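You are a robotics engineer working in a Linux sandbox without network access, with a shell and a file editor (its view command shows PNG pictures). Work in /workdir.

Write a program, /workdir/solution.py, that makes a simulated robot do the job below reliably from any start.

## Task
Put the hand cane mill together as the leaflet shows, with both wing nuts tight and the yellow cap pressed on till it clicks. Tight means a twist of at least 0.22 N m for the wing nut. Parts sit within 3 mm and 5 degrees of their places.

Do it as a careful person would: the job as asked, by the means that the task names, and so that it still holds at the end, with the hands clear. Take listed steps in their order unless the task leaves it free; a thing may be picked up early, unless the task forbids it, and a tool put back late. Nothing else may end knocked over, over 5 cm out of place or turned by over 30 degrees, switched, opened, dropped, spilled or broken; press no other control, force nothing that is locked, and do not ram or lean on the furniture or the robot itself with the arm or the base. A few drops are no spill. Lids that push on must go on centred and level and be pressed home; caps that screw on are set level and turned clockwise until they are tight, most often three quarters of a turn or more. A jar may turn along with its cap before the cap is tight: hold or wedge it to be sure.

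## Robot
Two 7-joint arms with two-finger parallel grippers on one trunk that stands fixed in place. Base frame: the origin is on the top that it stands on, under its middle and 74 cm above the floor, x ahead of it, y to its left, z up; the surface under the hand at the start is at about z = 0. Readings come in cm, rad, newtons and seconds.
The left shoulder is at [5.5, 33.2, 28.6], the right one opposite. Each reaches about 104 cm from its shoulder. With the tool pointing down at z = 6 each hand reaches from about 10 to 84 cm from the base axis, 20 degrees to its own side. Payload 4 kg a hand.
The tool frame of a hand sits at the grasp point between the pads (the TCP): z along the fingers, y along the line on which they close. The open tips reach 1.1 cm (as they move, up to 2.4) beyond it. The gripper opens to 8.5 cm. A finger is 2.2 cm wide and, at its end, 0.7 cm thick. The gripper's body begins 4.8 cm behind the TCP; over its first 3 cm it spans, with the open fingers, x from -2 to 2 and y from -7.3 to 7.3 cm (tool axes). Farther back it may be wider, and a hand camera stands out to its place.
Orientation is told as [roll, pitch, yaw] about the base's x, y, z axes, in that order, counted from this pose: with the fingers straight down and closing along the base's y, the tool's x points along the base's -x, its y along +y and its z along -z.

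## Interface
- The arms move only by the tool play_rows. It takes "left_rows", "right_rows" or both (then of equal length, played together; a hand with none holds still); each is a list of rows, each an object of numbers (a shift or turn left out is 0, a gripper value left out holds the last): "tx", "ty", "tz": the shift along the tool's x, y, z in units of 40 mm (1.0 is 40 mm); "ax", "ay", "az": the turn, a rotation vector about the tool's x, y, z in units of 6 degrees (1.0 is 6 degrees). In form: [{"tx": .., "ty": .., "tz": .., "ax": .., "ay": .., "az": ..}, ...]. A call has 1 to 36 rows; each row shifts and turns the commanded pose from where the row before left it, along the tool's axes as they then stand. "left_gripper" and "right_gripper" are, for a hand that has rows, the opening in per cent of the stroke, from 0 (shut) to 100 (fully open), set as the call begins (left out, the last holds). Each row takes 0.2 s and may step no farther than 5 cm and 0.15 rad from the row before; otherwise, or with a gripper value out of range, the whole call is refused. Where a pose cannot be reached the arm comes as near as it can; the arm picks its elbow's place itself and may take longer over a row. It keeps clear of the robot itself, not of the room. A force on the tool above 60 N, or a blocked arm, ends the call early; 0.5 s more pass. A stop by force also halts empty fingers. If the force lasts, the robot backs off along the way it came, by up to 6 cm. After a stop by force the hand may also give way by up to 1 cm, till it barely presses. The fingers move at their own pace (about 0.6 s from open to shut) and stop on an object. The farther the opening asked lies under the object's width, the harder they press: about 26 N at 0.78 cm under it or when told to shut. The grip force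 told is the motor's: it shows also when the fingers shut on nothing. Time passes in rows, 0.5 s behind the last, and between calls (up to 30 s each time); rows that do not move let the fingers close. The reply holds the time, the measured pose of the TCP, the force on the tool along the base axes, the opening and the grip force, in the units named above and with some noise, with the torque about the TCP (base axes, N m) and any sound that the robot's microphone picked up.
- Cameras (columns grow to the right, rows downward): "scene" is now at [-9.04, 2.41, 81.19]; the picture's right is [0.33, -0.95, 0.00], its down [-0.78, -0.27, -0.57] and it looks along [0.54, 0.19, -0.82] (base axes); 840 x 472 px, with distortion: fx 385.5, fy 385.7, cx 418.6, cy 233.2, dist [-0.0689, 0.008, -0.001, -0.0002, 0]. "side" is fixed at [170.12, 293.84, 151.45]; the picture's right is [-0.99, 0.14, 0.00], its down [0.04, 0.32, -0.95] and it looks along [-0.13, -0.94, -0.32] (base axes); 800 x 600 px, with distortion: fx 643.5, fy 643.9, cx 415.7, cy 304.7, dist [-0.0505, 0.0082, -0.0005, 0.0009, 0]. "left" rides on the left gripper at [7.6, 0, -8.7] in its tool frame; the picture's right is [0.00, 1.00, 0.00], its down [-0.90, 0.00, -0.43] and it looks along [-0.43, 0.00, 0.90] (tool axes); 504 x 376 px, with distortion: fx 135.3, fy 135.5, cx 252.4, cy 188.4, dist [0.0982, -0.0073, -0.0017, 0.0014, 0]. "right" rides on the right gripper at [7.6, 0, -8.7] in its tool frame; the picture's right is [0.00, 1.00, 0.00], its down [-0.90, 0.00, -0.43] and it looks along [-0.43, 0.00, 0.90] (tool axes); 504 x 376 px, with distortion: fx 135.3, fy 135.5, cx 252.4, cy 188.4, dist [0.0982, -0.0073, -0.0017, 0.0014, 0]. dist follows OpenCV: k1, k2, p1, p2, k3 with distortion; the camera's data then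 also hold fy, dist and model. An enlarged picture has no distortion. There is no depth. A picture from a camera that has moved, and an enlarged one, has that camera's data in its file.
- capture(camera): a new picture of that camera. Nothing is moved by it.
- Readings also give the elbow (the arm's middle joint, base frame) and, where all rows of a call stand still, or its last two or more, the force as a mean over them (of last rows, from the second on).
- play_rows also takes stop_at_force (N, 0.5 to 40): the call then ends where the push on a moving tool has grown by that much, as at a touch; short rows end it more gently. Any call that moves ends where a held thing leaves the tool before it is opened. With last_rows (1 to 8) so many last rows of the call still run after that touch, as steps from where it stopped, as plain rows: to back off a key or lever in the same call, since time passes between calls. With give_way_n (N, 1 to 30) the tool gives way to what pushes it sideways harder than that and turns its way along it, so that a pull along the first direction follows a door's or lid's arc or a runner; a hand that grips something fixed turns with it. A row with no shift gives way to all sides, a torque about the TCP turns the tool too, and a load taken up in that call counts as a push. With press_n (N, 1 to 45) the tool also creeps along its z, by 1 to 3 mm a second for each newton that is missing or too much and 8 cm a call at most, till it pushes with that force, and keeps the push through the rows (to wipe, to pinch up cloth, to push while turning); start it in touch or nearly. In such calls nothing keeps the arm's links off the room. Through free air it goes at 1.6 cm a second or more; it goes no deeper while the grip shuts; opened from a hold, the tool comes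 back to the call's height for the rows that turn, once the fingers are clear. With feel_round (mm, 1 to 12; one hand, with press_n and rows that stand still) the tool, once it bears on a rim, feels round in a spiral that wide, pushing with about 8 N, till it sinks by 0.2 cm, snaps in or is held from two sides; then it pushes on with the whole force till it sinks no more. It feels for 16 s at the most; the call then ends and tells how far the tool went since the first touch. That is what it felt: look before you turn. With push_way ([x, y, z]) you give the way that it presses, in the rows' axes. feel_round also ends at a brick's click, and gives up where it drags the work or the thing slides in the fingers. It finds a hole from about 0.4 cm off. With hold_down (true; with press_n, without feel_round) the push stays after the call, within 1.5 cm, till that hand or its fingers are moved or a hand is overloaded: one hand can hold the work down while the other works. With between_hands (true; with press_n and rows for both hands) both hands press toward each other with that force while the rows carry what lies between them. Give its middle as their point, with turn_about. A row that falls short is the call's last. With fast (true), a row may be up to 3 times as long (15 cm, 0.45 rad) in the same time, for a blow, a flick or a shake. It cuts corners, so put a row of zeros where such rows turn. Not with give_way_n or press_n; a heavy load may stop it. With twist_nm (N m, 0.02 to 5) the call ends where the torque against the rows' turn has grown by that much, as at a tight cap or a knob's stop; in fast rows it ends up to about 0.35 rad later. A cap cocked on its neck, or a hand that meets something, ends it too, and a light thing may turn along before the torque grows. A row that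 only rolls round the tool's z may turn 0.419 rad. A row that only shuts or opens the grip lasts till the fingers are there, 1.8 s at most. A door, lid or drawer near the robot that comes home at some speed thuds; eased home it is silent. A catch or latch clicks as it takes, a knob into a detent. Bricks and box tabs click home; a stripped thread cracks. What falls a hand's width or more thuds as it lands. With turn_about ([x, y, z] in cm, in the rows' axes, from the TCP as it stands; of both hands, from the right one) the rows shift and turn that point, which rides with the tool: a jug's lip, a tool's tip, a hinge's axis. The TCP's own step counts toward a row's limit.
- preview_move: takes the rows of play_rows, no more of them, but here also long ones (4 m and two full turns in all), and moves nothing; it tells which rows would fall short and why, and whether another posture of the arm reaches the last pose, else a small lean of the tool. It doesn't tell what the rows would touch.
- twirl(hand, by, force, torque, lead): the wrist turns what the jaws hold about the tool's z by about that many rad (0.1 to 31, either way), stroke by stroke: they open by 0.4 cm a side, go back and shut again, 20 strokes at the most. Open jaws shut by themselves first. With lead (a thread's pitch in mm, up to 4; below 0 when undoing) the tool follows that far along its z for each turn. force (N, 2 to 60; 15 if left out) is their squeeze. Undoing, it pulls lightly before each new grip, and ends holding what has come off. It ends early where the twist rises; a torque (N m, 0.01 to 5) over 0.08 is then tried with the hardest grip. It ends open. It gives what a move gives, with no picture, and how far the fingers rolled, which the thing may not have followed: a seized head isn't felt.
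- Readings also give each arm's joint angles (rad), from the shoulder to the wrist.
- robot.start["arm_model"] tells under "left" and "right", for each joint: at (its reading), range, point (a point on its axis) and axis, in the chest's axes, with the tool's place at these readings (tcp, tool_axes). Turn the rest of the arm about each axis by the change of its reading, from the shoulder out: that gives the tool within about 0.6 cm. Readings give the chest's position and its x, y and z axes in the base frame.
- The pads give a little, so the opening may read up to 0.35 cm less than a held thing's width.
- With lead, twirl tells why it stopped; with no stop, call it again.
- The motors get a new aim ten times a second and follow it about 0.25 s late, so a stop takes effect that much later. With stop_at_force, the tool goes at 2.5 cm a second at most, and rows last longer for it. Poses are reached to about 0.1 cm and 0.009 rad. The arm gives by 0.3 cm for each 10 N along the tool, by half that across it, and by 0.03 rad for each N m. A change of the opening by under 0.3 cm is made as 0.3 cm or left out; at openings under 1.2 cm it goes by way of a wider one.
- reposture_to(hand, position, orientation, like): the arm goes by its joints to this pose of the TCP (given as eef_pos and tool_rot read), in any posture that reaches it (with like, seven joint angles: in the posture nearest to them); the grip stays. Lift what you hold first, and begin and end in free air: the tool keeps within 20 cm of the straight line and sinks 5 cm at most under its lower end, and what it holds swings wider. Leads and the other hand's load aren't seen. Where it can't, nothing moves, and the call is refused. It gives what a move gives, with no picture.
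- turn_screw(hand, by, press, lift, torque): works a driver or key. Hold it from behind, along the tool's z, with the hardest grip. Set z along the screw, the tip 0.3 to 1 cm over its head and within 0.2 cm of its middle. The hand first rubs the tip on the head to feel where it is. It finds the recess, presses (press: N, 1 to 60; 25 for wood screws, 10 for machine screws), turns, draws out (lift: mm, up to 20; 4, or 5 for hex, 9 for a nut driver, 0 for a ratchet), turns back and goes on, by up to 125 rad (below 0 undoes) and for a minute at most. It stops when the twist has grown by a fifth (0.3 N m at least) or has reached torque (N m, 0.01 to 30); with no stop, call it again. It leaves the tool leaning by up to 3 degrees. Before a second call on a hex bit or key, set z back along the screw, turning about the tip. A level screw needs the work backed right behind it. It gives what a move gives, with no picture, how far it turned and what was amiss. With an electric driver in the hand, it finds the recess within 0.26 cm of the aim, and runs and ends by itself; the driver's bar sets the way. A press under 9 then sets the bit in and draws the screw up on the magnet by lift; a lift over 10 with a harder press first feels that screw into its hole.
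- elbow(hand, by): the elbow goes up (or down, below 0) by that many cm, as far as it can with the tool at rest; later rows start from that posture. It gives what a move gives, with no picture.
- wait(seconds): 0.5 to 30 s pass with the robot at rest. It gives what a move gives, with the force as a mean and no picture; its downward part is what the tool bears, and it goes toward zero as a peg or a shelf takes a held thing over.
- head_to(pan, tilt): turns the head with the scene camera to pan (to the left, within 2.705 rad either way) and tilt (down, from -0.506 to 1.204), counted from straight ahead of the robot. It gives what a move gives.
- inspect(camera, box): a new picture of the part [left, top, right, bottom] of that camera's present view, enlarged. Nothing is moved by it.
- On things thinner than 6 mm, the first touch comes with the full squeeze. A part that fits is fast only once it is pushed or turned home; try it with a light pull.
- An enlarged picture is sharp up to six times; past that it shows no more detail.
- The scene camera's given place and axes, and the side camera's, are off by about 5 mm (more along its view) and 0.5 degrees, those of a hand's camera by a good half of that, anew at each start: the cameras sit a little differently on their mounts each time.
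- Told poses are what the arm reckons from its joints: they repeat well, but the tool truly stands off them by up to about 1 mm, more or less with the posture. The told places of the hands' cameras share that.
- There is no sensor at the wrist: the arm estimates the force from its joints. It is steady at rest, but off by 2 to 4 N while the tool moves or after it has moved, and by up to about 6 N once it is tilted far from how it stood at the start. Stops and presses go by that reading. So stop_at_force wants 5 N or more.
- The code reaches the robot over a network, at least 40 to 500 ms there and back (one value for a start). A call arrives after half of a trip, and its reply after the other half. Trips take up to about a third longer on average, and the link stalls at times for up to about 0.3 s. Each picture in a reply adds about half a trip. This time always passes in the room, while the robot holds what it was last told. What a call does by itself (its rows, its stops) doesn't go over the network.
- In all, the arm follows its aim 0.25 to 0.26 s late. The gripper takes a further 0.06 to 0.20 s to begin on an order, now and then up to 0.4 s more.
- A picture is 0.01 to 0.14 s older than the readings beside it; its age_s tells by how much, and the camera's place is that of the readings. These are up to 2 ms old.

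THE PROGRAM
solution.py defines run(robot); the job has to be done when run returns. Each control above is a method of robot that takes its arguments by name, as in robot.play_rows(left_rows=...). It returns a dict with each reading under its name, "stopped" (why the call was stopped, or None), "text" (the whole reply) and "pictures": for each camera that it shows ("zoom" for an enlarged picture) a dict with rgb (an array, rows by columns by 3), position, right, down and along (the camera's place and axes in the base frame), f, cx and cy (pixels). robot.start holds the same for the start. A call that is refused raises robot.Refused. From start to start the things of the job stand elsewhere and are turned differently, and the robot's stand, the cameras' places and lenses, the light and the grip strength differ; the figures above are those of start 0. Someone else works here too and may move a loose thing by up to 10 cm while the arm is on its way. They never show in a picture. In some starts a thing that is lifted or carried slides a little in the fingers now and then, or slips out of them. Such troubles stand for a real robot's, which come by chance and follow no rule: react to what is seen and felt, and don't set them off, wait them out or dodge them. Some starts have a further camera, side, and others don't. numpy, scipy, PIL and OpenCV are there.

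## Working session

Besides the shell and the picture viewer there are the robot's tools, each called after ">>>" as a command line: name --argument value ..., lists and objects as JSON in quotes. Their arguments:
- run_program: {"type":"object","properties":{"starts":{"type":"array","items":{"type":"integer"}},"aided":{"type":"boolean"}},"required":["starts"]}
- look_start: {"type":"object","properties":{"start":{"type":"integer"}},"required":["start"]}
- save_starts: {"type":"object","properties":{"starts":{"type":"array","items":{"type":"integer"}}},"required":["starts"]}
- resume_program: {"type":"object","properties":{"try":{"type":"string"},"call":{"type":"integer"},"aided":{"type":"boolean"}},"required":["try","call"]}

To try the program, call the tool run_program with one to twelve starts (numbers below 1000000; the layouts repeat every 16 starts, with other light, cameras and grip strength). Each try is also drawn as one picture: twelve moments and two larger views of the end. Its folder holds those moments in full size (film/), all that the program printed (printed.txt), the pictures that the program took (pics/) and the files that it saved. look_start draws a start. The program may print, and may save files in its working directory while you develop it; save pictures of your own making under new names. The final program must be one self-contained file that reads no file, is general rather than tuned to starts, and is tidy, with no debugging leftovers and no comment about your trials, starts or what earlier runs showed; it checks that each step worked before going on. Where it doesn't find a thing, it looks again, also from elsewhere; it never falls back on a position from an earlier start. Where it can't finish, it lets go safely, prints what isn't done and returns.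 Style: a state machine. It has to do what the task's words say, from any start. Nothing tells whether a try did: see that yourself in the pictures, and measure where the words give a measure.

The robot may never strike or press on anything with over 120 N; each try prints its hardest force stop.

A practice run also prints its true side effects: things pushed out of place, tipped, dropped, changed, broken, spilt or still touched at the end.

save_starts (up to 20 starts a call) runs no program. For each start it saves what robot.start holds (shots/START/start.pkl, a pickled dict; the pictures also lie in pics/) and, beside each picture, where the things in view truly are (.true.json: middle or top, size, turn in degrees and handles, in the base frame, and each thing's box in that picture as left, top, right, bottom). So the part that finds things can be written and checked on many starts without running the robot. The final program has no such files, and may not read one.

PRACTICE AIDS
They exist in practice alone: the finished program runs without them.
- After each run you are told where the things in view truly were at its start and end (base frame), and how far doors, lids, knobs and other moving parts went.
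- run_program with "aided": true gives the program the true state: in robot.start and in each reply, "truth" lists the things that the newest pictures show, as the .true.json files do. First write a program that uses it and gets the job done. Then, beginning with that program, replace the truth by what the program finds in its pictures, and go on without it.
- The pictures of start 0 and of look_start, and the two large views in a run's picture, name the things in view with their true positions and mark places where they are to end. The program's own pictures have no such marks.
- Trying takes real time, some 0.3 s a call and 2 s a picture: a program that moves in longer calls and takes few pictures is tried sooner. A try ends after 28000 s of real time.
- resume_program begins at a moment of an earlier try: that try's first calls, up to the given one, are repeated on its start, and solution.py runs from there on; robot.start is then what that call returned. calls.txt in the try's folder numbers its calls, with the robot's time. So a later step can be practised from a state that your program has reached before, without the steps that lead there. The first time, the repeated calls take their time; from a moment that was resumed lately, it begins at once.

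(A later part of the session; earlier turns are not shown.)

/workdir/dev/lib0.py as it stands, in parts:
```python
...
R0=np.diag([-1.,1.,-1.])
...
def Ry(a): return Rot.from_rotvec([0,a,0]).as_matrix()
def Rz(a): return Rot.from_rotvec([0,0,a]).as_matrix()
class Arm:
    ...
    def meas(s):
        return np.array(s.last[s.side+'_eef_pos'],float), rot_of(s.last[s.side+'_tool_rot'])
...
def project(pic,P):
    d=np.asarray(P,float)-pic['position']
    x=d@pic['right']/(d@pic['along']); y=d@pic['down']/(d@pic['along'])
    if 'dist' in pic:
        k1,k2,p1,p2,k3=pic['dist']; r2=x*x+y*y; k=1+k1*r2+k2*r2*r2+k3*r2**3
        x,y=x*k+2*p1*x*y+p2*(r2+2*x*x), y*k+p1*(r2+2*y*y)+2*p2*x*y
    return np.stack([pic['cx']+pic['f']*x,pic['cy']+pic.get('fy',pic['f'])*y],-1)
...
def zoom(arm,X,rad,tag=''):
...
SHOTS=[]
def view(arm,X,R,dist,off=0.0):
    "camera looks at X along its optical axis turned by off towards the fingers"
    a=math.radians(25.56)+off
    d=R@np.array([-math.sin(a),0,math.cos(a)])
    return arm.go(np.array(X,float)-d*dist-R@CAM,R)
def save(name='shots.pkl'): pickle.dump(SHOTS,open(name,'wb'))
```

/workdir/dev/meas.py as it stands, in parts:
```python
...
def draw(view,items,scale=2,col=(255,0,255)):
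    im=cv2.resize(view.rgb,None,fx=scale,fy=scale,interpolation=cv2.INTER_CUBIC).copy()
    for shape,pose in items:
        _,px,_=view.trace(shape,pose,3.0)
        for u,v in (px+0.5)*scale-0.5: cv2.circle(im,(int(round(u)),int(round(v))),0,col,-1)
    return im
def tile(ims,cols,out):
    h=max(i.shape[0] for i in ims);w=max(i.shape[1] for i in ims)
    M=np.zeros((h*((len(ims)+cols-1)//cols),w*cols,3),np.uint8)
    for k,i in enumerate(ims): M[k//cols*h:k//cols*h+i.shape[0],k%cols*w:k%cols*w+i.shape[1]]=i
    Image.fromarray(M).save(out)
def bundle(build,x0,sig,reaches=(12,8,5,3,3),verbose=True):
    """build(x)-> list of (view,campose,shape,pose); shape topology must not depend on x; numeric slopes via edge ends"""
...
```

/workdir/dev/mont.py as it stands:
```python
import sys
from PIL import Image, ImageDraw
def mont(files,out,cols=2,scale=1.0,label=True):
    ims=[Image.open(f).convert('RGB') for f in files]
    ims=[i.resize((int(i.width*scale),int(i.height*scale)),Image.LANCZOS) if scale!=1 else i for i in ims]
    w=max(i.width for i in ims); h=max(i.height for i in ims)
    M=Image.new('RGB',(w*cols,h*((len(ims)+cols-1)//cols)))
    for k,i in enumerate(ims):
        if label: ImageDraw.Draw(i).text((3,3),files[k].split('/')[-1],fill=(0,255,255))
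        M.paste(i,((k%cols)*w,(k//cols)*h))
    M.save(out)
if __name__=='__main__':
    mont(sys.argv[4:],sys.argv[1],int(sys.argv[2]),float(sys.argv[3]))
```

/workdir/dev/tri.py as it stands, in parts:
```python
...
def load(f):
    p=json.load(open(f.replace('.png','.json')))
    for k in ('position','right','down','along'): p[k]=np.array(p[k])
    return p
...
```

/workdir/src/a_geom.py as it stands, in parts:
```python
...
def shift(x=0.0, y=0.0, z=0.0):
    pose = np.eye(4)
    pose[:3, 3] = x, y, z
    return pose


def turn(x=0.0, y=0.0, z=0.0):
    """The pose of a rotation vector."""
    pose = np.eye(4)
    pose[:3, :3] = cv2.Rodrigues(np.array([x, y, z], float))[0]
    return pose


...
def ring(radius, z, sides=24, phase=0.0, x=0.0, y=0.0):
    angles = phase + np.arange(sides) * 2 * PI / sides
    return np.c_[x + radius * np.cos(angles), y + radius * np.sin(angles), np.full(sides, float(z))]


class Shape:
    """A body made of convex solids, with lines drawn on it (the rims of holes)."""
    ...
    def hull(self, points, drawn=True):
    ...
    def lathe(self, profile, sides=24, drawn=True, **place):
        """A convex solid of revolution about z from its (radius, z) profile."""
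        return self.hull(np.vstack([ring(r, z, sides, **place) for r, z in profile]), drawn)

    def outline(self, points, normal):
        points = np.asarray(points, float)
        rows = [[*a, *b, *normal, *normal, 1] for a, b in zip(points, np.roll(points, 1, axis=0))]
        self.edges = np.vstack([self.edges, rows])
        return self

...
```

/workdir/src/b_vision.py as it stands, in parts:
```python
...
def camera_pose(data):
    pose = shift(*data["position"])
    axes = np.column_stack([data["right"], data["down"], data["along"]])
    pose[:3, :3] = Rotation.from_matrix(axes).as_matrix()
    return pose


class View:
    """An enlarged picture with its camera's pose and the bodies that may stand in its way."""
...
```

View /tmp/a.png

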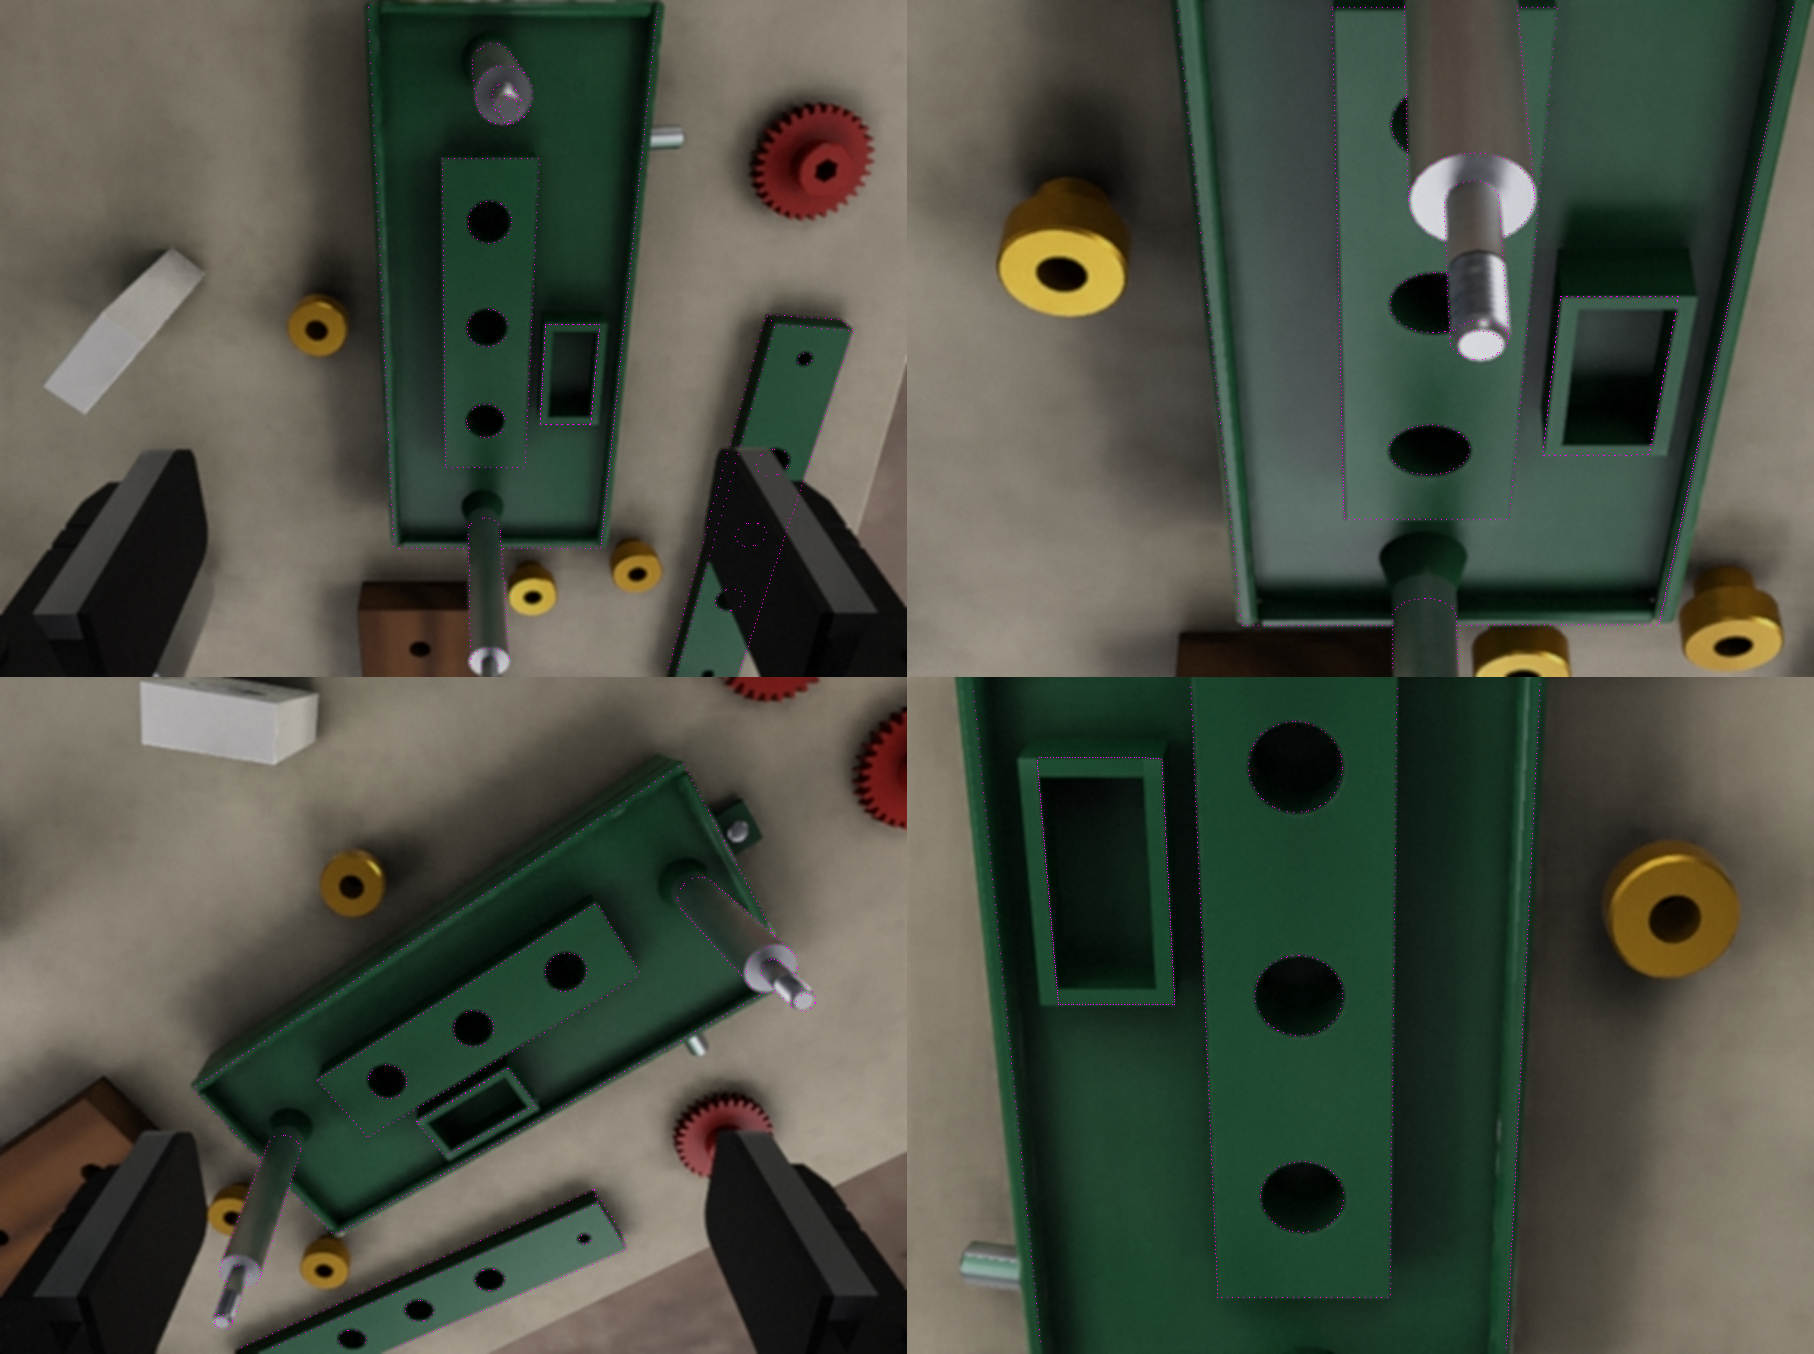

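```bash
cd /workdir/dev; cat > m3.py <<'EOF'
from meas import *
Z=pickle.load(open('/workdir/runs/005_start0/shots.pkl','rb'))
V=[View(z,camera_pose(z)) for z in Z]; base=[camera_pose(z) for z in Z]
def gear(p):
    s=Shape().lathe([(p['rr'],0),(p['rr'],p['h'])],30,False).lathe([(p['rh'],p['h']+.01),(p['rh'],2.4-p['c']),(p['rh']-p['c'],2.4)])
    s.outline(ring(p['hx'],2.4,6),UP)
    N=int(p.get('N',30)); pts=[]
    for k in range(N):
        a=p['ph']+k*2*PI/N
        for r,da in((p['rr'],-p['w0']),(p['ro'],-p['w1']),(p['ro'],p['w1']),(p['rr'],p['w0'])): pts.append((r*math.cos(a+da),r*math.sin(a+da),p['h']))
    return s.outline(pts,UP)
def nut(p):
    s=Shape().lathe([(p['r0'],0),(p['r1'],p['h'])])
    for k in(-1,1): s.hull([(k*x,y,z) for y in(-p['t'],p['t']) for x,z in((p['x0'],p['z0']),(p['x1'],p['z1']),(2.1,p['z2']),(p['x3'],2.5),(p['x4'],2.5),(p['x5'],p['z5']))])
    return s.outline(ring(p['rb'],0),-UP)
def bush(p):
    return Shape().lathe([(p['rn']-p['cn'],0),(p['rn'],p['cz']),(p['rn'],p['h']-.01)]).lathe([(1.6,p['h']),(1.6,2.5-p['c']),(1.6-p['c'],2.5)]).outline(ring(p['rb'],2.5),UP).outline(ring(p['rb'],0),-UP)
def crank(p):
    s=Shape().lathe([(p['rh'],0),(p['rh'],p['h'])]).box((p['rh']-.3,p['xe']),(-p['w'],p['w']),(p['z0'],p['z1']))
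    s.lathe([(p['g0'],p['z1']+.01),(p['g1'],p['gz1']),(p['g2'],p['gz2']),(p['g3'],7.8)],x=p['L']).outline(ring(p['hx'],p['h'],6,p['ph']),UP)
    return s
def roller(p,L):
    s=Shape().lathe([(p['rs'],0),(p['rs'],p['z0']-.01)]).lathe([(2.6,p['z0']),(2.6,p['z1'])],32).lathe([(p['rs'],p['z1']+.01),(p['rs'],p['z2'])])
    if L<16: return s.lathe([(p['hx'],p['z2']+.01),(p['hx'],L)],6)
    return s.lathe([(p['hx'],p['z2']+.01),(p['hx'],p['z3'])],6).lathe([(p['rt'],p['z3']+.01),(p['rt'],L)])
def go(fn,x0,pose,idx,reach=(20,14,8,5,3,3),cam=(0,0,0,0,0,0),camsig=.3):
    x0=dict(x0,cx=cam[0],cy=cam[1],cz=cam[2],rx=cam[3],ry=cam[4],rz=cam[5]) if 'cz' not in x0 else x0
    names=list(x0)
    def build(x):
        p=dict(zip(names,x)); C=shift(p['cx'],p['cy'],p.get('czz',p['cz']))@turn(p['rx'],p['ry'],p['rz']); s=fn(p)
        return [(V[i],base[i]@C,s,pose(p)) for i in idx]
    x=np.array([x0[n] for n in names],float)
    sig=[.001 if n in('rx','ry','rz') else camsig if n in('cx','cy','cz','czz') else .05 if n in('ph','w0','w1') else .3 for n in names]
    x,e=bundle(build,x,sig,reach)
    print(fn.__name__,{n:round(float(a),3) for n,a in zip(names,x)})
    out=[]
    for v,cp,s,P in build(x): v.pose=cp; out.append(draw(v,[(s,P)],1))
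    return out
ims=[]
ims+=go(gear,dict(X=35.5,Y=59.5,a=math.radians(158),rr=2.6,ro=2.9,h=1.2,rh=1.25,c=.1,hx=.6,ph=0.0,w0=.06,w1=.03),lambda p:shift(p['X'],p['Y'])@turn(z=p['a']),[0,1],(14,8,5,3,3))
ims+=go(nut,dict(X=41.2,Y=44,Z=.7,a=math.radians(-136),b=math.radians(113),r0=.9,r1=.8,h=1.2,t=.2,x0=.7,z0=.25,x1=1.65,z1=.5,z2=1.8,x3=1.85,x4=1.15,x5=.7,z5=1.2,rb=.4),lambda p:shift(p['X'],p['Y'],p['Z'])@turn(z=p['a'])@turn(x=p['b'])@shift(z=-1.25),[2,3,4],(30,20,14,8,5,3,3))
ims+=go(crank,dict(X=53.2,Y=69.4,a=math.radians(132),rh=1.2,h=2.0,xe=12,w=.8,z0=1.2,z1=1.9,L=11,g0=.8,g1=1.1,gz1=3.5,g2=1.2,gz2=7.0,g3=.8,hx=.6,ph=0),lambda p:shift(p['X'],p['Y'])@turn(z=p['a'])@shift(x=-5.5),[7,8,9])
def bush2(p): return bush(dict(p,cz=p['cq']))
ims+=go(bush2,dict(X=56,Y=-8.6,Z=1.3,a=math.radians(45),b=math.radians(64),rn=1.0,cn=.1,cq=.1,h=1.3,c=.1,rb=.62),lambda p:shift(p['X'],p['Y'],p['Z'])@turn(z=p['a'])@turn(y=p['b'])@shift(z=-1.25),[13,14],(40,30,20,14,8,5,3,3))
ims+=go(lambda p:roller(p,15.4),dict(X=43.8,Y=-14.6,a=math.radians(-8),c=0.0,rs=.6,z0=2.2,z1=10.2,z2=13,hx=.58),lambda p:shift(p['X'],p['Y'],2.6)@turn(z=p['a'])@turn(y=PI/2)@turn(z=p['c'])@shift(z=-7.7),[11,12])
ims+=go(lambda p:roller(p,18.8),dict(X=20.5,Y=19.5,c=math.radians(99),rs=.6,z0=2.2,z1=10.2,z2=13,hx=.58,z3=17.6,rt=.4),lambda p:shift(p['X'],p['Y'],0)@turn(z=p['c']),[15],(10,8,5,3),camsig=.01)
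tile(ims,4,'/tmp/a.png')
EOF
time python3 m3.py
```

```text
support 0.523 rms 0.722 [0.51, 0.54]
gear {'X': 35.673, 'Y': 59.44, 'a': 2.704, 'rr': 2.73, 'ro': 2.847, 'h': 1.144, 'rh': 1.251, 'c': -0.005, 'hx': 0.592, 'ph': 0.043, 'w0': 0.119, 'w1': 0.003, 'cx': 0.133, 'cy': -0.381, 'cz': 0.277, 'rx': -0.019, 'ry': -0.001, 'rz': -0.0}
support 0.787 rms 0.591 [0.9, 0.64, 0.8]
nut {'X': 41.315, 'Y': 44.08, 'Z': 0.886, 'a': -2.37, 'b': 1.971, 'r0': 0.902, 'r1': 0.754, 'h': 1.27, 't': 0.004, 'x0': 0.847, 'z0': 0.345, 'x1': 1.692, 'z1': 0.615, 'z2': 1.892, 'x3': 1.844, 'x4': 1.122, 'x5': 0.742, 'z5': 1.49, 'rb': 0.437, 'cx': 0.406, 'cy': -0.076, 'cz': 0.077, 'rx': 0.0, 'ry': -0.007, 'rz': 0.002}
support 0.838 rms 0.592 [0.89, 0.92, 0.72]
crank {'X': 53.182, 'Y': 69.801, 'a': 2.299, 'rh': 1.378, 'h': 1.874, 'xe': 12.899, 'w': 0.881, 'z0': 0.97, 'z1': 1.766, 'L': 11.678, 'g0': 0.848, 'g1': 1.217, 'gz1': 3.198, 'g2': 1.214, 'gz2': 6.915, 'g3': 0.851, 'hx': 0.641, 'ph': 0.064, 'cx': 0.954, 'cy': -0.289, 'cz': -1.227, 'rx': -0.003, 'ry': -0.002, 'rz': -0.005}
support 0.763 rms 0.605 [0.85, 0.67]
bush2 {'X': 55.042, 'Y': -8.569, 'Z': 0.994, 'a': 0.949, 'b': 1.114, 'rn': 1.022, 'cn': 0.731, 'cq': 0.077, 'h': 1.316, 'c': 0.102, 'rb': 0.642, 'cx': -0.042, 'cy': -0.748, 'cz': -0.255, 'rx': -0.0, 'ry': 0.002, 'rz': 0.004}
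support 0.914 rms 0.656 [0.96, 0.88]
<lambda> {'X': 43.887, 'Y': -14.554, 'a': -0.146, 'c': 0.104, 'rs': 0.348, 'z0': 2.313, 'z1': 10.241, 'z2': 13.218, 'hx': 0.559, 'cx': 0.188, 'cy': 0.868, 'cz': -0.525, 'rx': 0.013, 'ry': -0.006, 'rz': -0.002}
support 0.895 rms 0.544 [0.89]
<lambda> {'X': 20.695, 'Y': 20.339, 'c': 2.256, 'rs': 0.597, 'z0': 1.126, 'z1': 9.144, 'z2': 12.21, 'hx': 0.595, 'z3': 17.106, 'rt': 0.418, 'cx': -0.0, 'cy': 0.009, 'cz': -0.011, 'rx': -0.006, 'ry': -0.0, 'rz': -0.0}
real	0m6.955s
user	0m8.412s
sys	0m0.116s
```

View /tmp/a.png

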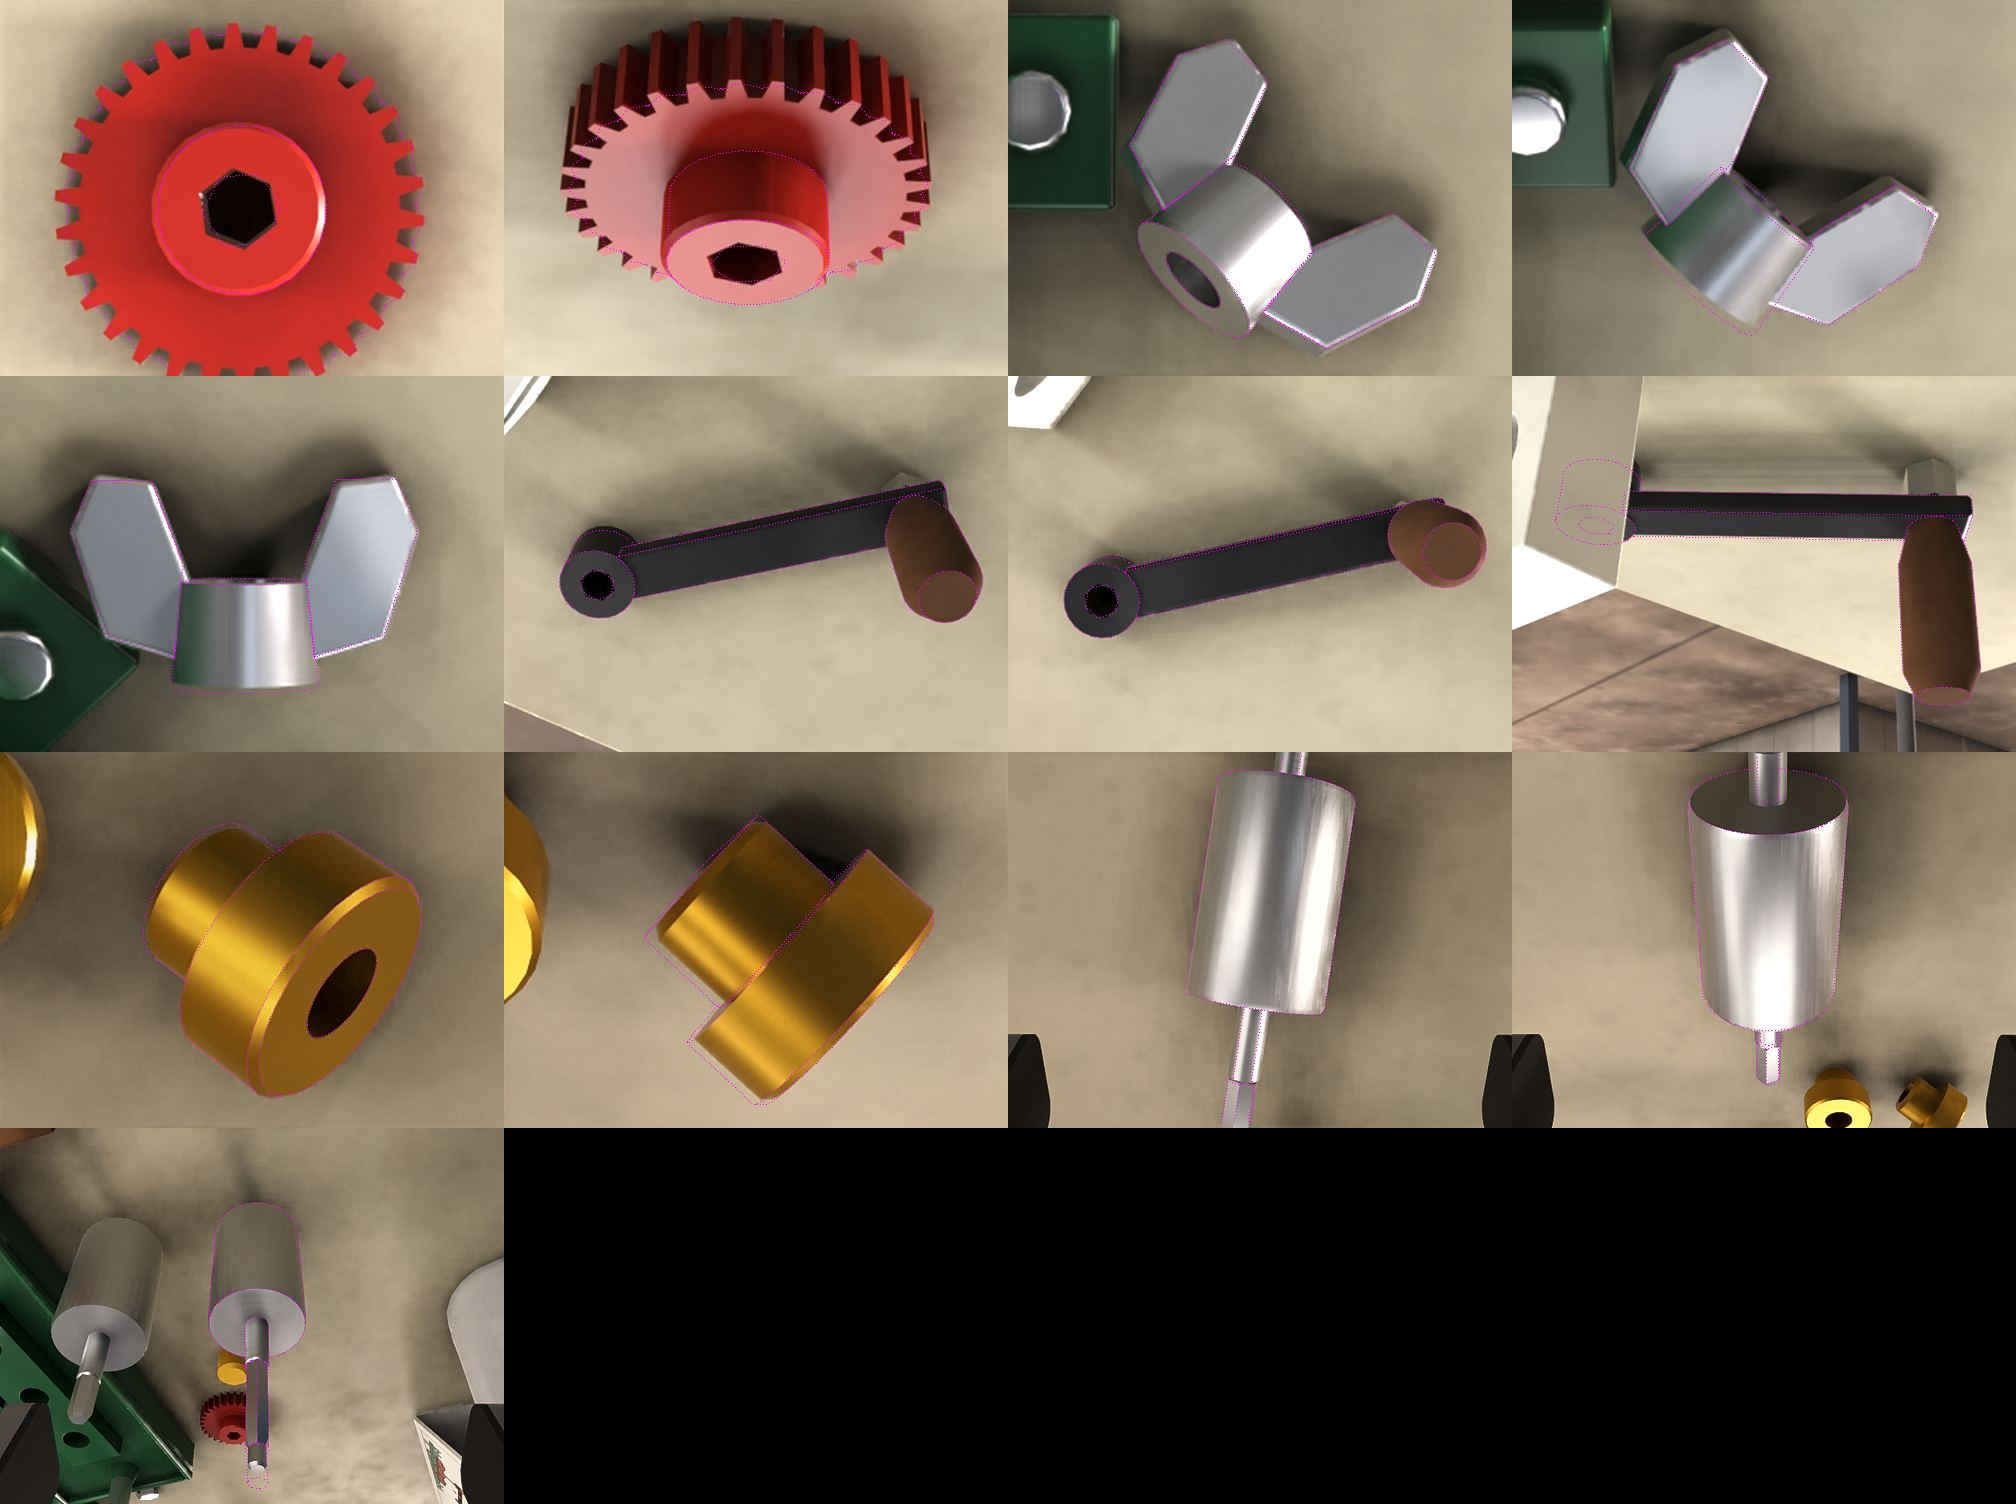

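```bash
cd /workdir; cat > dev/exp_head.py <<'EOF'
def szoom(robot,X,rad,tag=''):
    p=robot.start['pictures']['scene']; X=np.array(X,float)
    c=[X+rad*(a*p['right']+b*p['down']*0.56) for a in(-1,1) for b in(-1,1)]
    uv=project(p,np.array(c))
    box=[int(max(0,uv[:,0].min())),int(max(0,uv[:,1].min())),int(min(839,uv[:,0].max())),int(min(471,uv[:,1].max()))]
    z=robot.inspect(camera='scene',box=box)['pictures']['zoom']; z['tag']=tag; SHOTS.append(z); return z
EOF
cat dev/lib0.py dev/exp_head.py > solution.py; cat >> solution.py <<'EOF'
def run(robot):
    L=Arm(robot,'left'); R=Arm(robot,'right')
    def s(rad,off):
        P,Rm=R.meas(); z=szoom(robot,P+Rm[:,2]*off,rad,'hand'); z['P'],z['R']=P,Rm; z['grip']=R.last['right_grip_width']
    L.go([30,62,42])
    R.go([36,0,40],Ry(-0.9)@R0)
    for i in range(3):
        R.last=robot.wait(seconds=0.5); print(R.last['right_eef_pos'],R.last['right_tool_rot'])
    s(22,-9); s(8,-1)
    R.go(R.P,grip=30); R.last=robot.wait(seconds=0.5); s(14,-4); s(5,0)
    R.go(R.P,R.R@Rz(1.57)); s(22,-9); s(5,0)
    for k in range(4):
        R.go(R.P+[0.03,0,0],R.R@Rz(0.002))
    R.go([30,-25,35],Rz(0.0)@R0,grip=100)
    for pitch in (0.44,-0.3):
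        view(R,[27,-3,2],Ry(pitch)@R0,28); zoom(R,[27,-3,2],16,'rack')
    R.go([30,-25,35],R0)
    for yaw,pitch in ((-0.8,0.2),(-1.5,-0.2)):
        L.go([32,45,35],Rz(yaw)@R0)
        view(L,[27.5,30.5,1],Rz(yaw)@Ry(pitch)@R0,33); zoom(L,[27.5,30.5,1],5,'cap')
    save()
EOF
```

```text
(no output)
```

>>> run_program --starts '[0]'

```text
start 0: the program ran to its end; ended at 53 s after 30 calls; force stops 0; side effects: none; picture: runs/007_start0/film.png
truly, at the start (base frame, cm): flanged bush middle [50.0, 9.6, 1.3], turned 90.0 degrees; flanged bush middle [52.0, 2.1, 1.3], turned -7.0 degrees; flanged bush middle [61.3, -17.1, 1.3], turned 77.0 degrees; flanged bush middle [59.4, 11.9, 1.3], turned 27.0 degrees; flanged bush middle [56.0, -8.6, 1.3], turned 155.0 degrees; flanged bush middle [54.8, -12.9, 1.3], turned -75.0 degrees; short-shaft roller middle [28.8, 17.4, 7.7], turned -63.0 degrees; gear middle [59.6, 39.8, 1.2], turned 71.0 degrees; long-shaft roller middle [20.5, 19.5, 9.4], turned 99.0 degrees; gear middle [29.5, 37.2, 1.2], turned 6.0 degrees; short-shaft roller middle [43.8, -14.6, 2.6], turned -98.0 degrees; gear middle [35.5, 59.5, 1.2], turned 158.0 degrees; bearing plate middle [51.4, 31.7, 0.7], turned 94.0 degrees; crank middle [53.2, 69.4, 3.9], turned 132.0 degrees; cane guide middle [50.1, 60.0, 4.5], turned 171.0 degrees; wing nut middle [41.2, 44.0, 0.7], turned -136.0 degrees
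truly, at the end (base frame, cm): flanged bush middle [50.0, 9.6, 1.3], turned 90.0 degrees; flanged bush middle [52.0, 2.1, 1.3], turned -7.0 degrees; flanged bush middle [61.3, -17.1, 1.3], turned 77.0 degrees; flanged bush middle [59.4, 11.9, 1.3], turned 27.0 degrees; flanged bush middle [56.0, -8.6, 1.3], turned 155.0 degrees; flanged bush middle [54.8, -12.9, 1.3], turned -75.0 degrees; short-shaft roller middle [28.8, 17.4, 7.7], turned -63.0 degrees; gear middle [59.6, 39.8, 1.2], turned 71.0 degrees; long-shaft roller middle [20.5, 19.5, 9.4], turned 99.0 degrees; gear middle [29.5, 37.2, 1.2], turned 6.0 degrees; short-shaft roller middle [43.8, -14.6, 2.6], turned -98.0 degrees; gear middle [35.5, 59.5, 1.2], turned 158.0 degrees; bearing plate middle [51.4, 31.7, 0.7], turned 94.0 degrees; crank middle [53.2, 69.4, 3.9], turned 132.0 degrees; cane guide middle [50.1, 60.0, 4.5], turned 171.0 degrees; wing nut middle [41.2, 44.0, 0.7], turned -136.0 degrees
] err [0.   0.02 0.09] [ 0.002  0.005 -0.001] F [2.5, 0.0, -0.9] w 8.53 q [1.314, 0.099, -0.086, 1.827, 0.967, 1.222, 1.382] t 4.8
[36.03, -0.01, 40.04] [0.0, -0.894, -0.002]
[36.03, -0.01, 40.05] [0.0, -0.894, -0.002]
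[36.03, -0.01, 40.04] [0.0, -0.894, -0.002]
right cmd [36.  0. 40.] err [0.03 0.   0.02] [ 0.004 -0.001  0.   ] F [1.8, 0.1, -1.8] w 2.6 q [1.314, 0.099, -0.087, 1.834, 0.976, 1.22, 1.37] t 12.1
right cmd [36.  0. 40.] err [0.04 0.03 0.1 ] [ 0.003  0.005 -0.003] F [0.4, 0.0, -1.1] w 2.6 q [1.34, 0.101, -0.056, 1.827, 0.965, 1.22, -0.187] t 18.1
right cmd [36.03  0.   40.  ] err [0.01 0.02 0.09] [-0.003  0.005  0.001] F [0.4, -0.1, -0.9] w 2.6 q [1.34, 0.101, -0.056, 1.827, 0.965, 1.22, -0.185] t 20.5
right cmd [36.06  0.   40.  ] err [-0.02  0.02  0.09] [-0.005  0.005  0.002] F [0.3, -0.2, -1.0] w 2.6 q [1.34, 0.101, -0.056, 1.827, 0.965, 1.22, -0.185] t 21.6
right cmd [36.09  0.   40.  ] err [-0.05  0.02  0.08] [-0.006  0.005  0.003] F [0.4, -0.1, -1.0] w 2.6 q [1.34, 0.101, -0.056, 1.827, 0.965, 1.22, -0.185] t 22.8
right cmd [36.12  0.   40.  ] err [-0.01 -0.05  0.01] [ 0.005 -0.001  0.002] F [1.5, 0.7, -0.4] w 2.6 q [1.34, 0.096, -0.056, 1.84, 0.974, 1.21, -0.201] t 23.8
right cmd [ 30. -25.  35.] err [ 0.05 -0.02  0.05] [0.007 0.003 0.002] F [-0.6, 1.1, -0.2] w 8.53 q [1.997, -0.583, 0.967, 1.869, 0.464, 1.62, 2.054] t 27.5
right cmd [30.   -3.   18.89] err [ 0.01 -0.09  0.08] [0.002 0.003 0.001] F [-0.8, -1.0, -1.0] w 8.53 q [0.471, 0.571, -0.312, 1.614, -0.14, 1.307, 2.438] t 34.2
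right cmd [17.83 -3.   16.5 ] err [-0.05 -0.02  0.07] [-0.002 -0.003  0.003] F [0.2, -0.9, -0.7] w 8.53 q [1.428, 0.223, -0.063, 2.192, 0.469, 0.757, 1.307] t 37.9
right cmd [ 30. -25.  35.] err [-0.05 -0.09  0.1 ] [ 0.009 -0.004  0.   ] F [-0.4, 0.5, -0.3] w 8.53 q [0.915, -0.183, 0.492, 1.862, 0.082, 1.436, 2.702] t 41.1
left cmd [32. 45. 35.] err [-0.06  0.01 -0.04] [-0.006  0.003 -0.003] F [0.9, 0.8, -0.7] w 8.53 q [-1.019, -0.051, -0.539, 1.763, -0.028, 1.426, -1.855] t 44.0
left cmd [25.88 32.16 22.97] err [-0.08  0.03 -0.02] [ 0.005 -0.004  0.003] F [0.4, 1.2, 0.3] w 8.53 q [-0.955, -0.037, -1.108, 2.169, 0.101, 1.147, -2.545] t 46.0
left cmd [32. 45. 35.] err [-0.03 -0.06 -0.04] [-0.     0.002  0.001] F [0.1, -0.1, -0.7] w 8.53 q [-0.518, -0.058, -0.077, 1.777, -0.003, 1.422, -1.203] t 49.6
left cmd [26.74 41.16 20.33] err [ 0.03  0.04 -0.05] [ 0.004  0.002 -0.003] F [0.0, 0.2, 0.0] w 8.53 q [-0.585, 0.014, 0.03, 2.246, -0.199, 0.993, -0.908] t 52.3
```

```bash
cd /workdir; head -20 runs/007_start0/printed.txt; python3 dev/mont.py /tmp/a.png 3 0.75 $(ls runs/007_start0/pics/*zoom.png)
```

```text
left cmd [30. 62. 42.] err [ 0.04 -0.05  0.  ] [0. 0. 0.] F [-0.3, 0.2, -0.5] w 8.53 q [-1.196, 0.171, -0.394, 1.321, 0.066, 1.662, -2.33] t 2.5
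right cmd [36.  0. 40.] err [0.   0.02 0.09] [ 0.002  0.005 -0.001] F [2.5, 0.0, -0.9] w 8.53 q [1.314, 0.099, -0.086, 1.827, 0.967, 1.222, 1.382] t 4.8
[36.03, -0.01, 40.04] [0.0, -0.894, -0.002]
[36.03, -0.01, 40.05] [0.0, -0.894, -0.002]
[36.03, -0.01, 40.04] [0.0, -0.894, -0.002]
right cmd [36.  0. 40.] err [0.03 0.   0.02] [ 0.004 -0.001  0.   ] F [1.8, 0.1, -1.8] w 2.6 q [1.314, 0.099, -0.087, 1.834, 0.976, 1.22, 1.37] t 12.1
right cmd [36.  0. 40.] err [0.04 0.03 0.1 ] [ 0.003  0.005 -0.003] F [0.4, 0.0, -1.1] w 2.6 q [1.34, 0.101, -0.056, 1.827, 0.965, 1.22, -0.187] t 18.1
right cmd [36.03  0.   40.  ] err [0.01 0.02 0.09] [-0.003  0.005  0.001] F [0.4, -0.1, -0.9] w 2.6 q [1.34, 0.101, -0.056, 1.827, 0.965, 1.22, -0.185] t 20.5
right cmd [36.06  0.   40.  ] err [-0.02  0.02  0.09] [-0.005  0.005  0.002] F [0.3, -0.2, -1.0] w 2.6 q [1.34, 0.101, -0.056, 1.827, 0.965, 1.22, -0.185] t 21.6
right cmd [36.09  0.   40.  ] err [-0.05  0.02  0.08] [-0.006  0.005  0.003] F [0.4, -0.1, -1.0] w 2.6 q [1.34, 0.101, -0.056, 1.827, 0.965, 1.22, -0.185] t 22.8
right cmd [36.12  0.   40.  ] err [-0.01 -0.05  0.01] [ 0.005 -0.001  0.002] F [1.5, 0.7, -0.4] w 2.6 q [1.34, 0.096, -0.056, 1.84, 0.974, 1.21, -0.201] t 23.8
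right cmd [ 30. -25.  35.] err [ 0.05 -0.02  0.05] [0.007 0.003 0.002] F [-0.6, 1.1, -0.2] w 8.53 q [1.997, -0.583, 0.967, 1.869, 0.464, 1.62, 2.054] t 27.5
right cmd [30.   -3.   18.89] err [ 0.01 -0.09  0.08] [0.002 0.003 0.001] F [-0.8, -1.0, -1.0] w 8.53 q [0.471, 0.571, -0.312, 1.614, -0.14, 1.307, 2.438] t 34.2
right cmd [17.83 -3.   16.5 ] err [-0.05 -0.02  0.07] [-0.002 -0.003  0.003] F [0.2, -0.9, -0.7] w 8.53 q [1.428, 0.223, -0.063, 2.192, 0.469, 0.757, 1.307] t 37.9
right cmd [ 30. -25.  35.] err [-0.05 -0.09  0.1 ] [ 0.009 -0.004  0.   ] F [-0.4, 0.5, -0.3] w 8.53 q [0.915, -0.183, 0.492, 1.862, 0.082, 1.436, 2.702] t 41.1
left cmd [32. 45. 35.] err [-0.06  0.01 -0.04] [-0.006  0.003 -0.003] F [0.9, 0.8, -0.7] w 8.53 q [-1.019, -0.051, -0.539, 1.763, -0.028, 1.426, -1.855] t 44.0
left cmd [25.88 32.16 22.97] err [-0.08  0.03 -0.02] [ 0.005 -0.004  0.003] F [0.4, 1.2, 0.3] w 8.53 q [-0.955, -0.037, -1.108, 2.169, 0.101, 1.147, -2.545] t 46.0
left cmd [32. 45. 35.] err [-0.03 -0.06 -0.04] [-0.     0.002  0.001] F [0.1, -0.1, -0.7] w 8.53 q [-0.518, -0.058, -0.077, 1.777, -0.003, 1.422, -1.203] t 49.6
left cmd [26.74 41.16 20.33] err [ 0.03  0.04 -0.05] [ 0.004  0.002 -0.003] F [0.0, 0.2, 0.0] w 8.53 q [-0.585, 0.014, 0.03, 2.246, -0.199, 0.993, -0.908] t 52.3
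```

View /tmp/a.png

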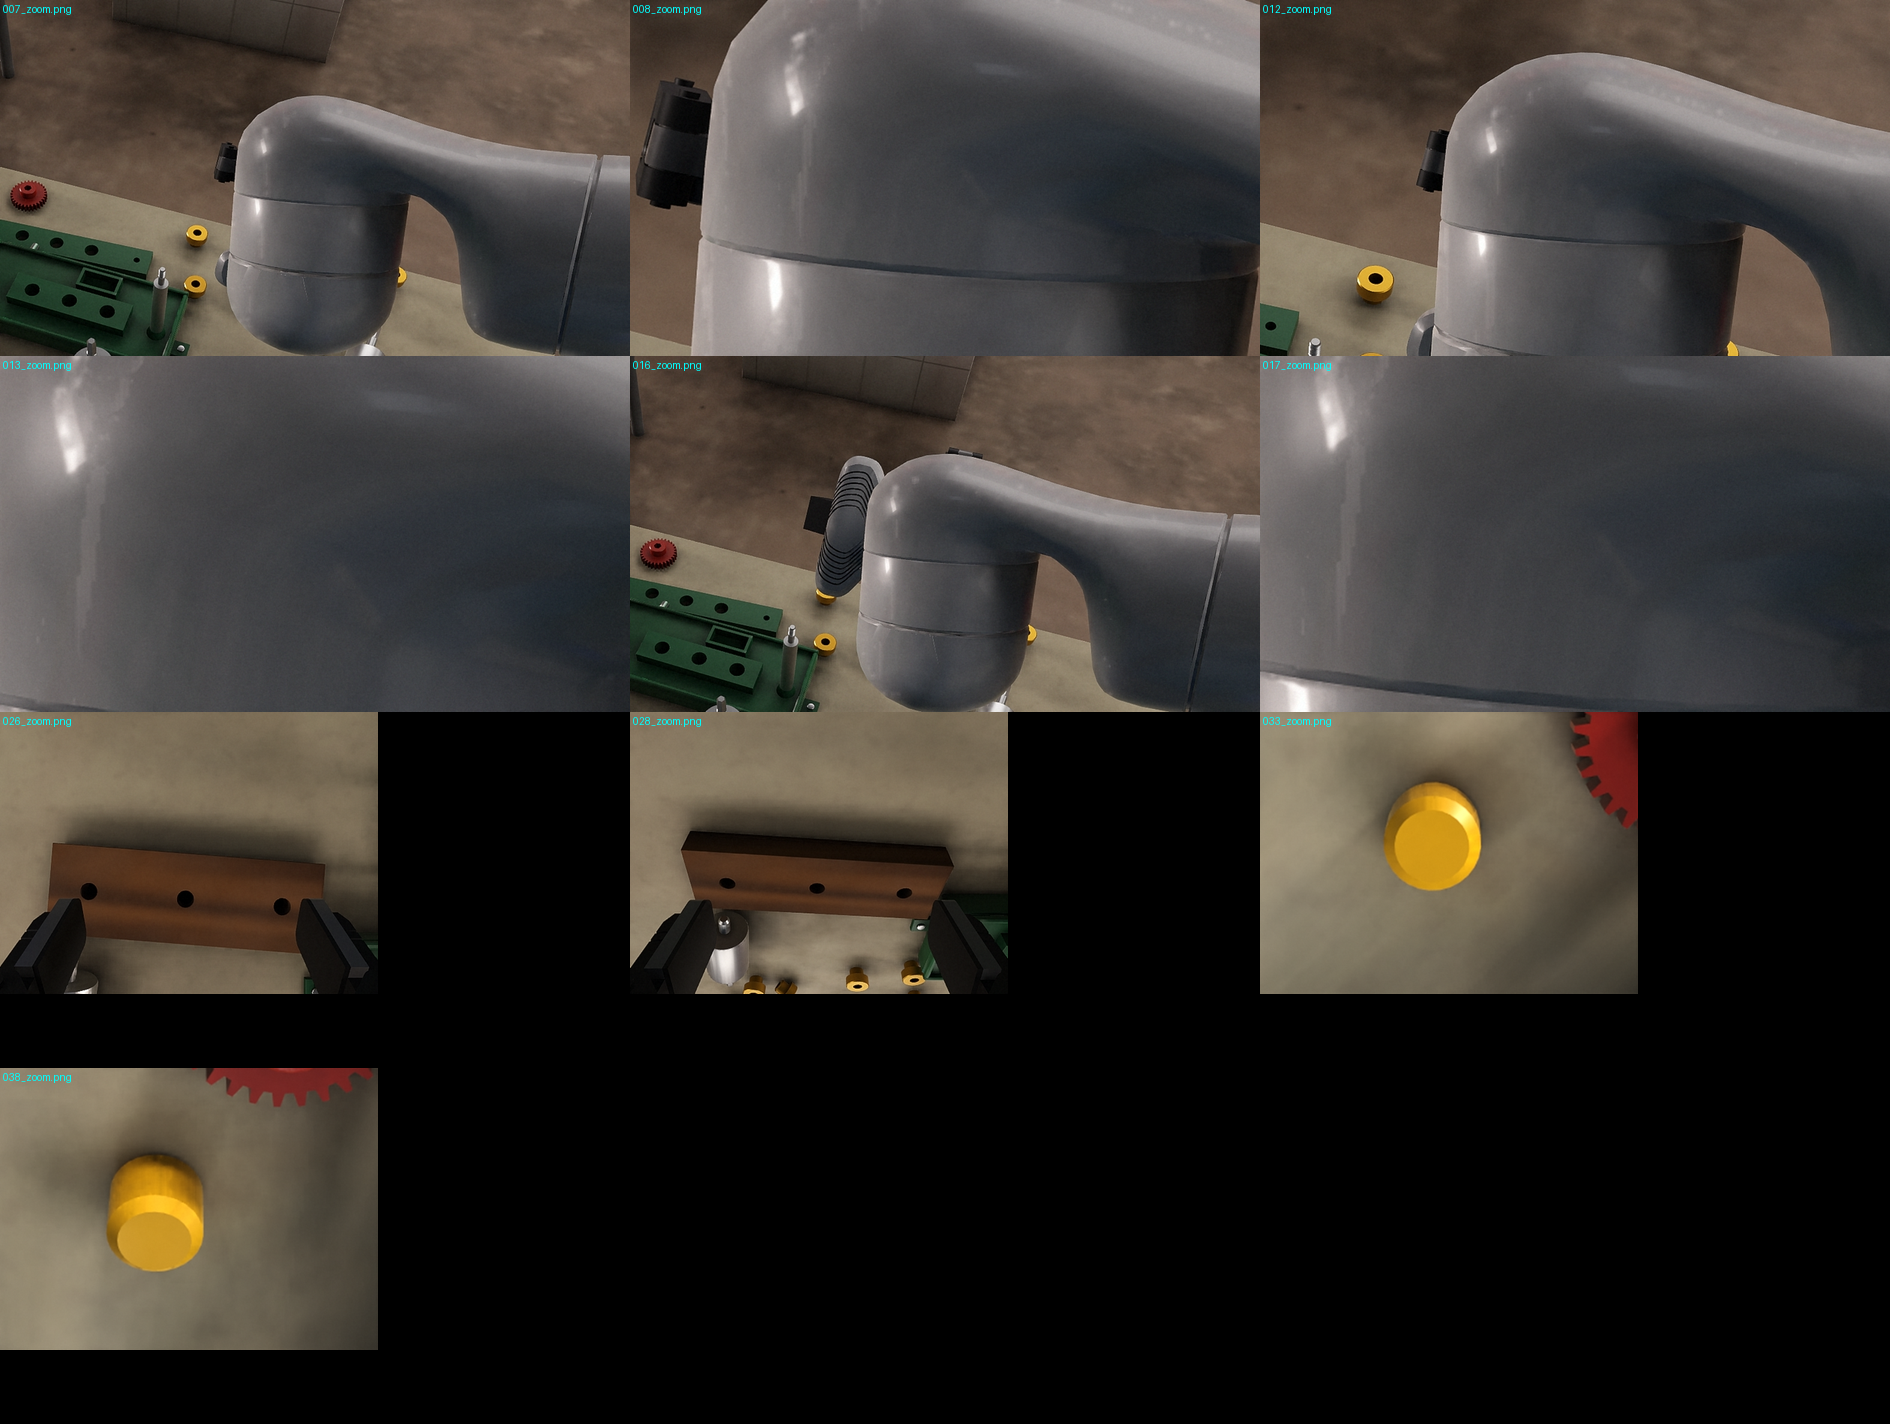

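```bash
cd /workdir; cat dev/lib0.py dev/exp_head.py > solution.py; cat >> solution.py <<'EOF'
def run(robot):
    L=Arm(robot,'left'); R=Arm(robot,'right')
    def s(rad,off):
        P,Rm=R.meas(); z=szoom(robot,P+Rm[:,2]*off,rad,'hand'); z['P'],z['R']=P,Rm; z['grip']=R.last['right_grip_width']
    R.go([33,5,36],Ry(0.65)@R0)
    R.last=robot.wait(seconds=0.5)
    s(22,-8); s(9,-1)
    R.go(R.P,grip=30); R.last=robot.wait(seconds=0.5); s(9,-1)
    R.go(R.P,R.R@Rz(1.57)); s(22,-8); s(7,0)
    R.go([30,-20,30],Rz(2.5)@R0)
    R.go([22,-14,14],Rz(2.5)@R0)
    for g in (100,70,40,15,0):
        R.go(R.P,grip=g); R.last=robot.wait(seconds=0.5)
        zoom(R,R.P+R.R[:,2]*0.5,max(2.5,2.2+g/100*4.25),'fing')
    R.go([22,-14,30],grip=100)
    C=np.array([40.5,27.5,6])
    for yaw,pitch,dist in [(1.4,0,42),(2.2,0.3,35),(3.14,0.3,34),(2.4,-0.3,42),(1.57,-0.4,42)]:
        view(R,C,Rz(yaw)@Ry(pitch)@R0,dist); zoom(R,C,17,'base')
    save()
EOF
```

```text
(no output)
```

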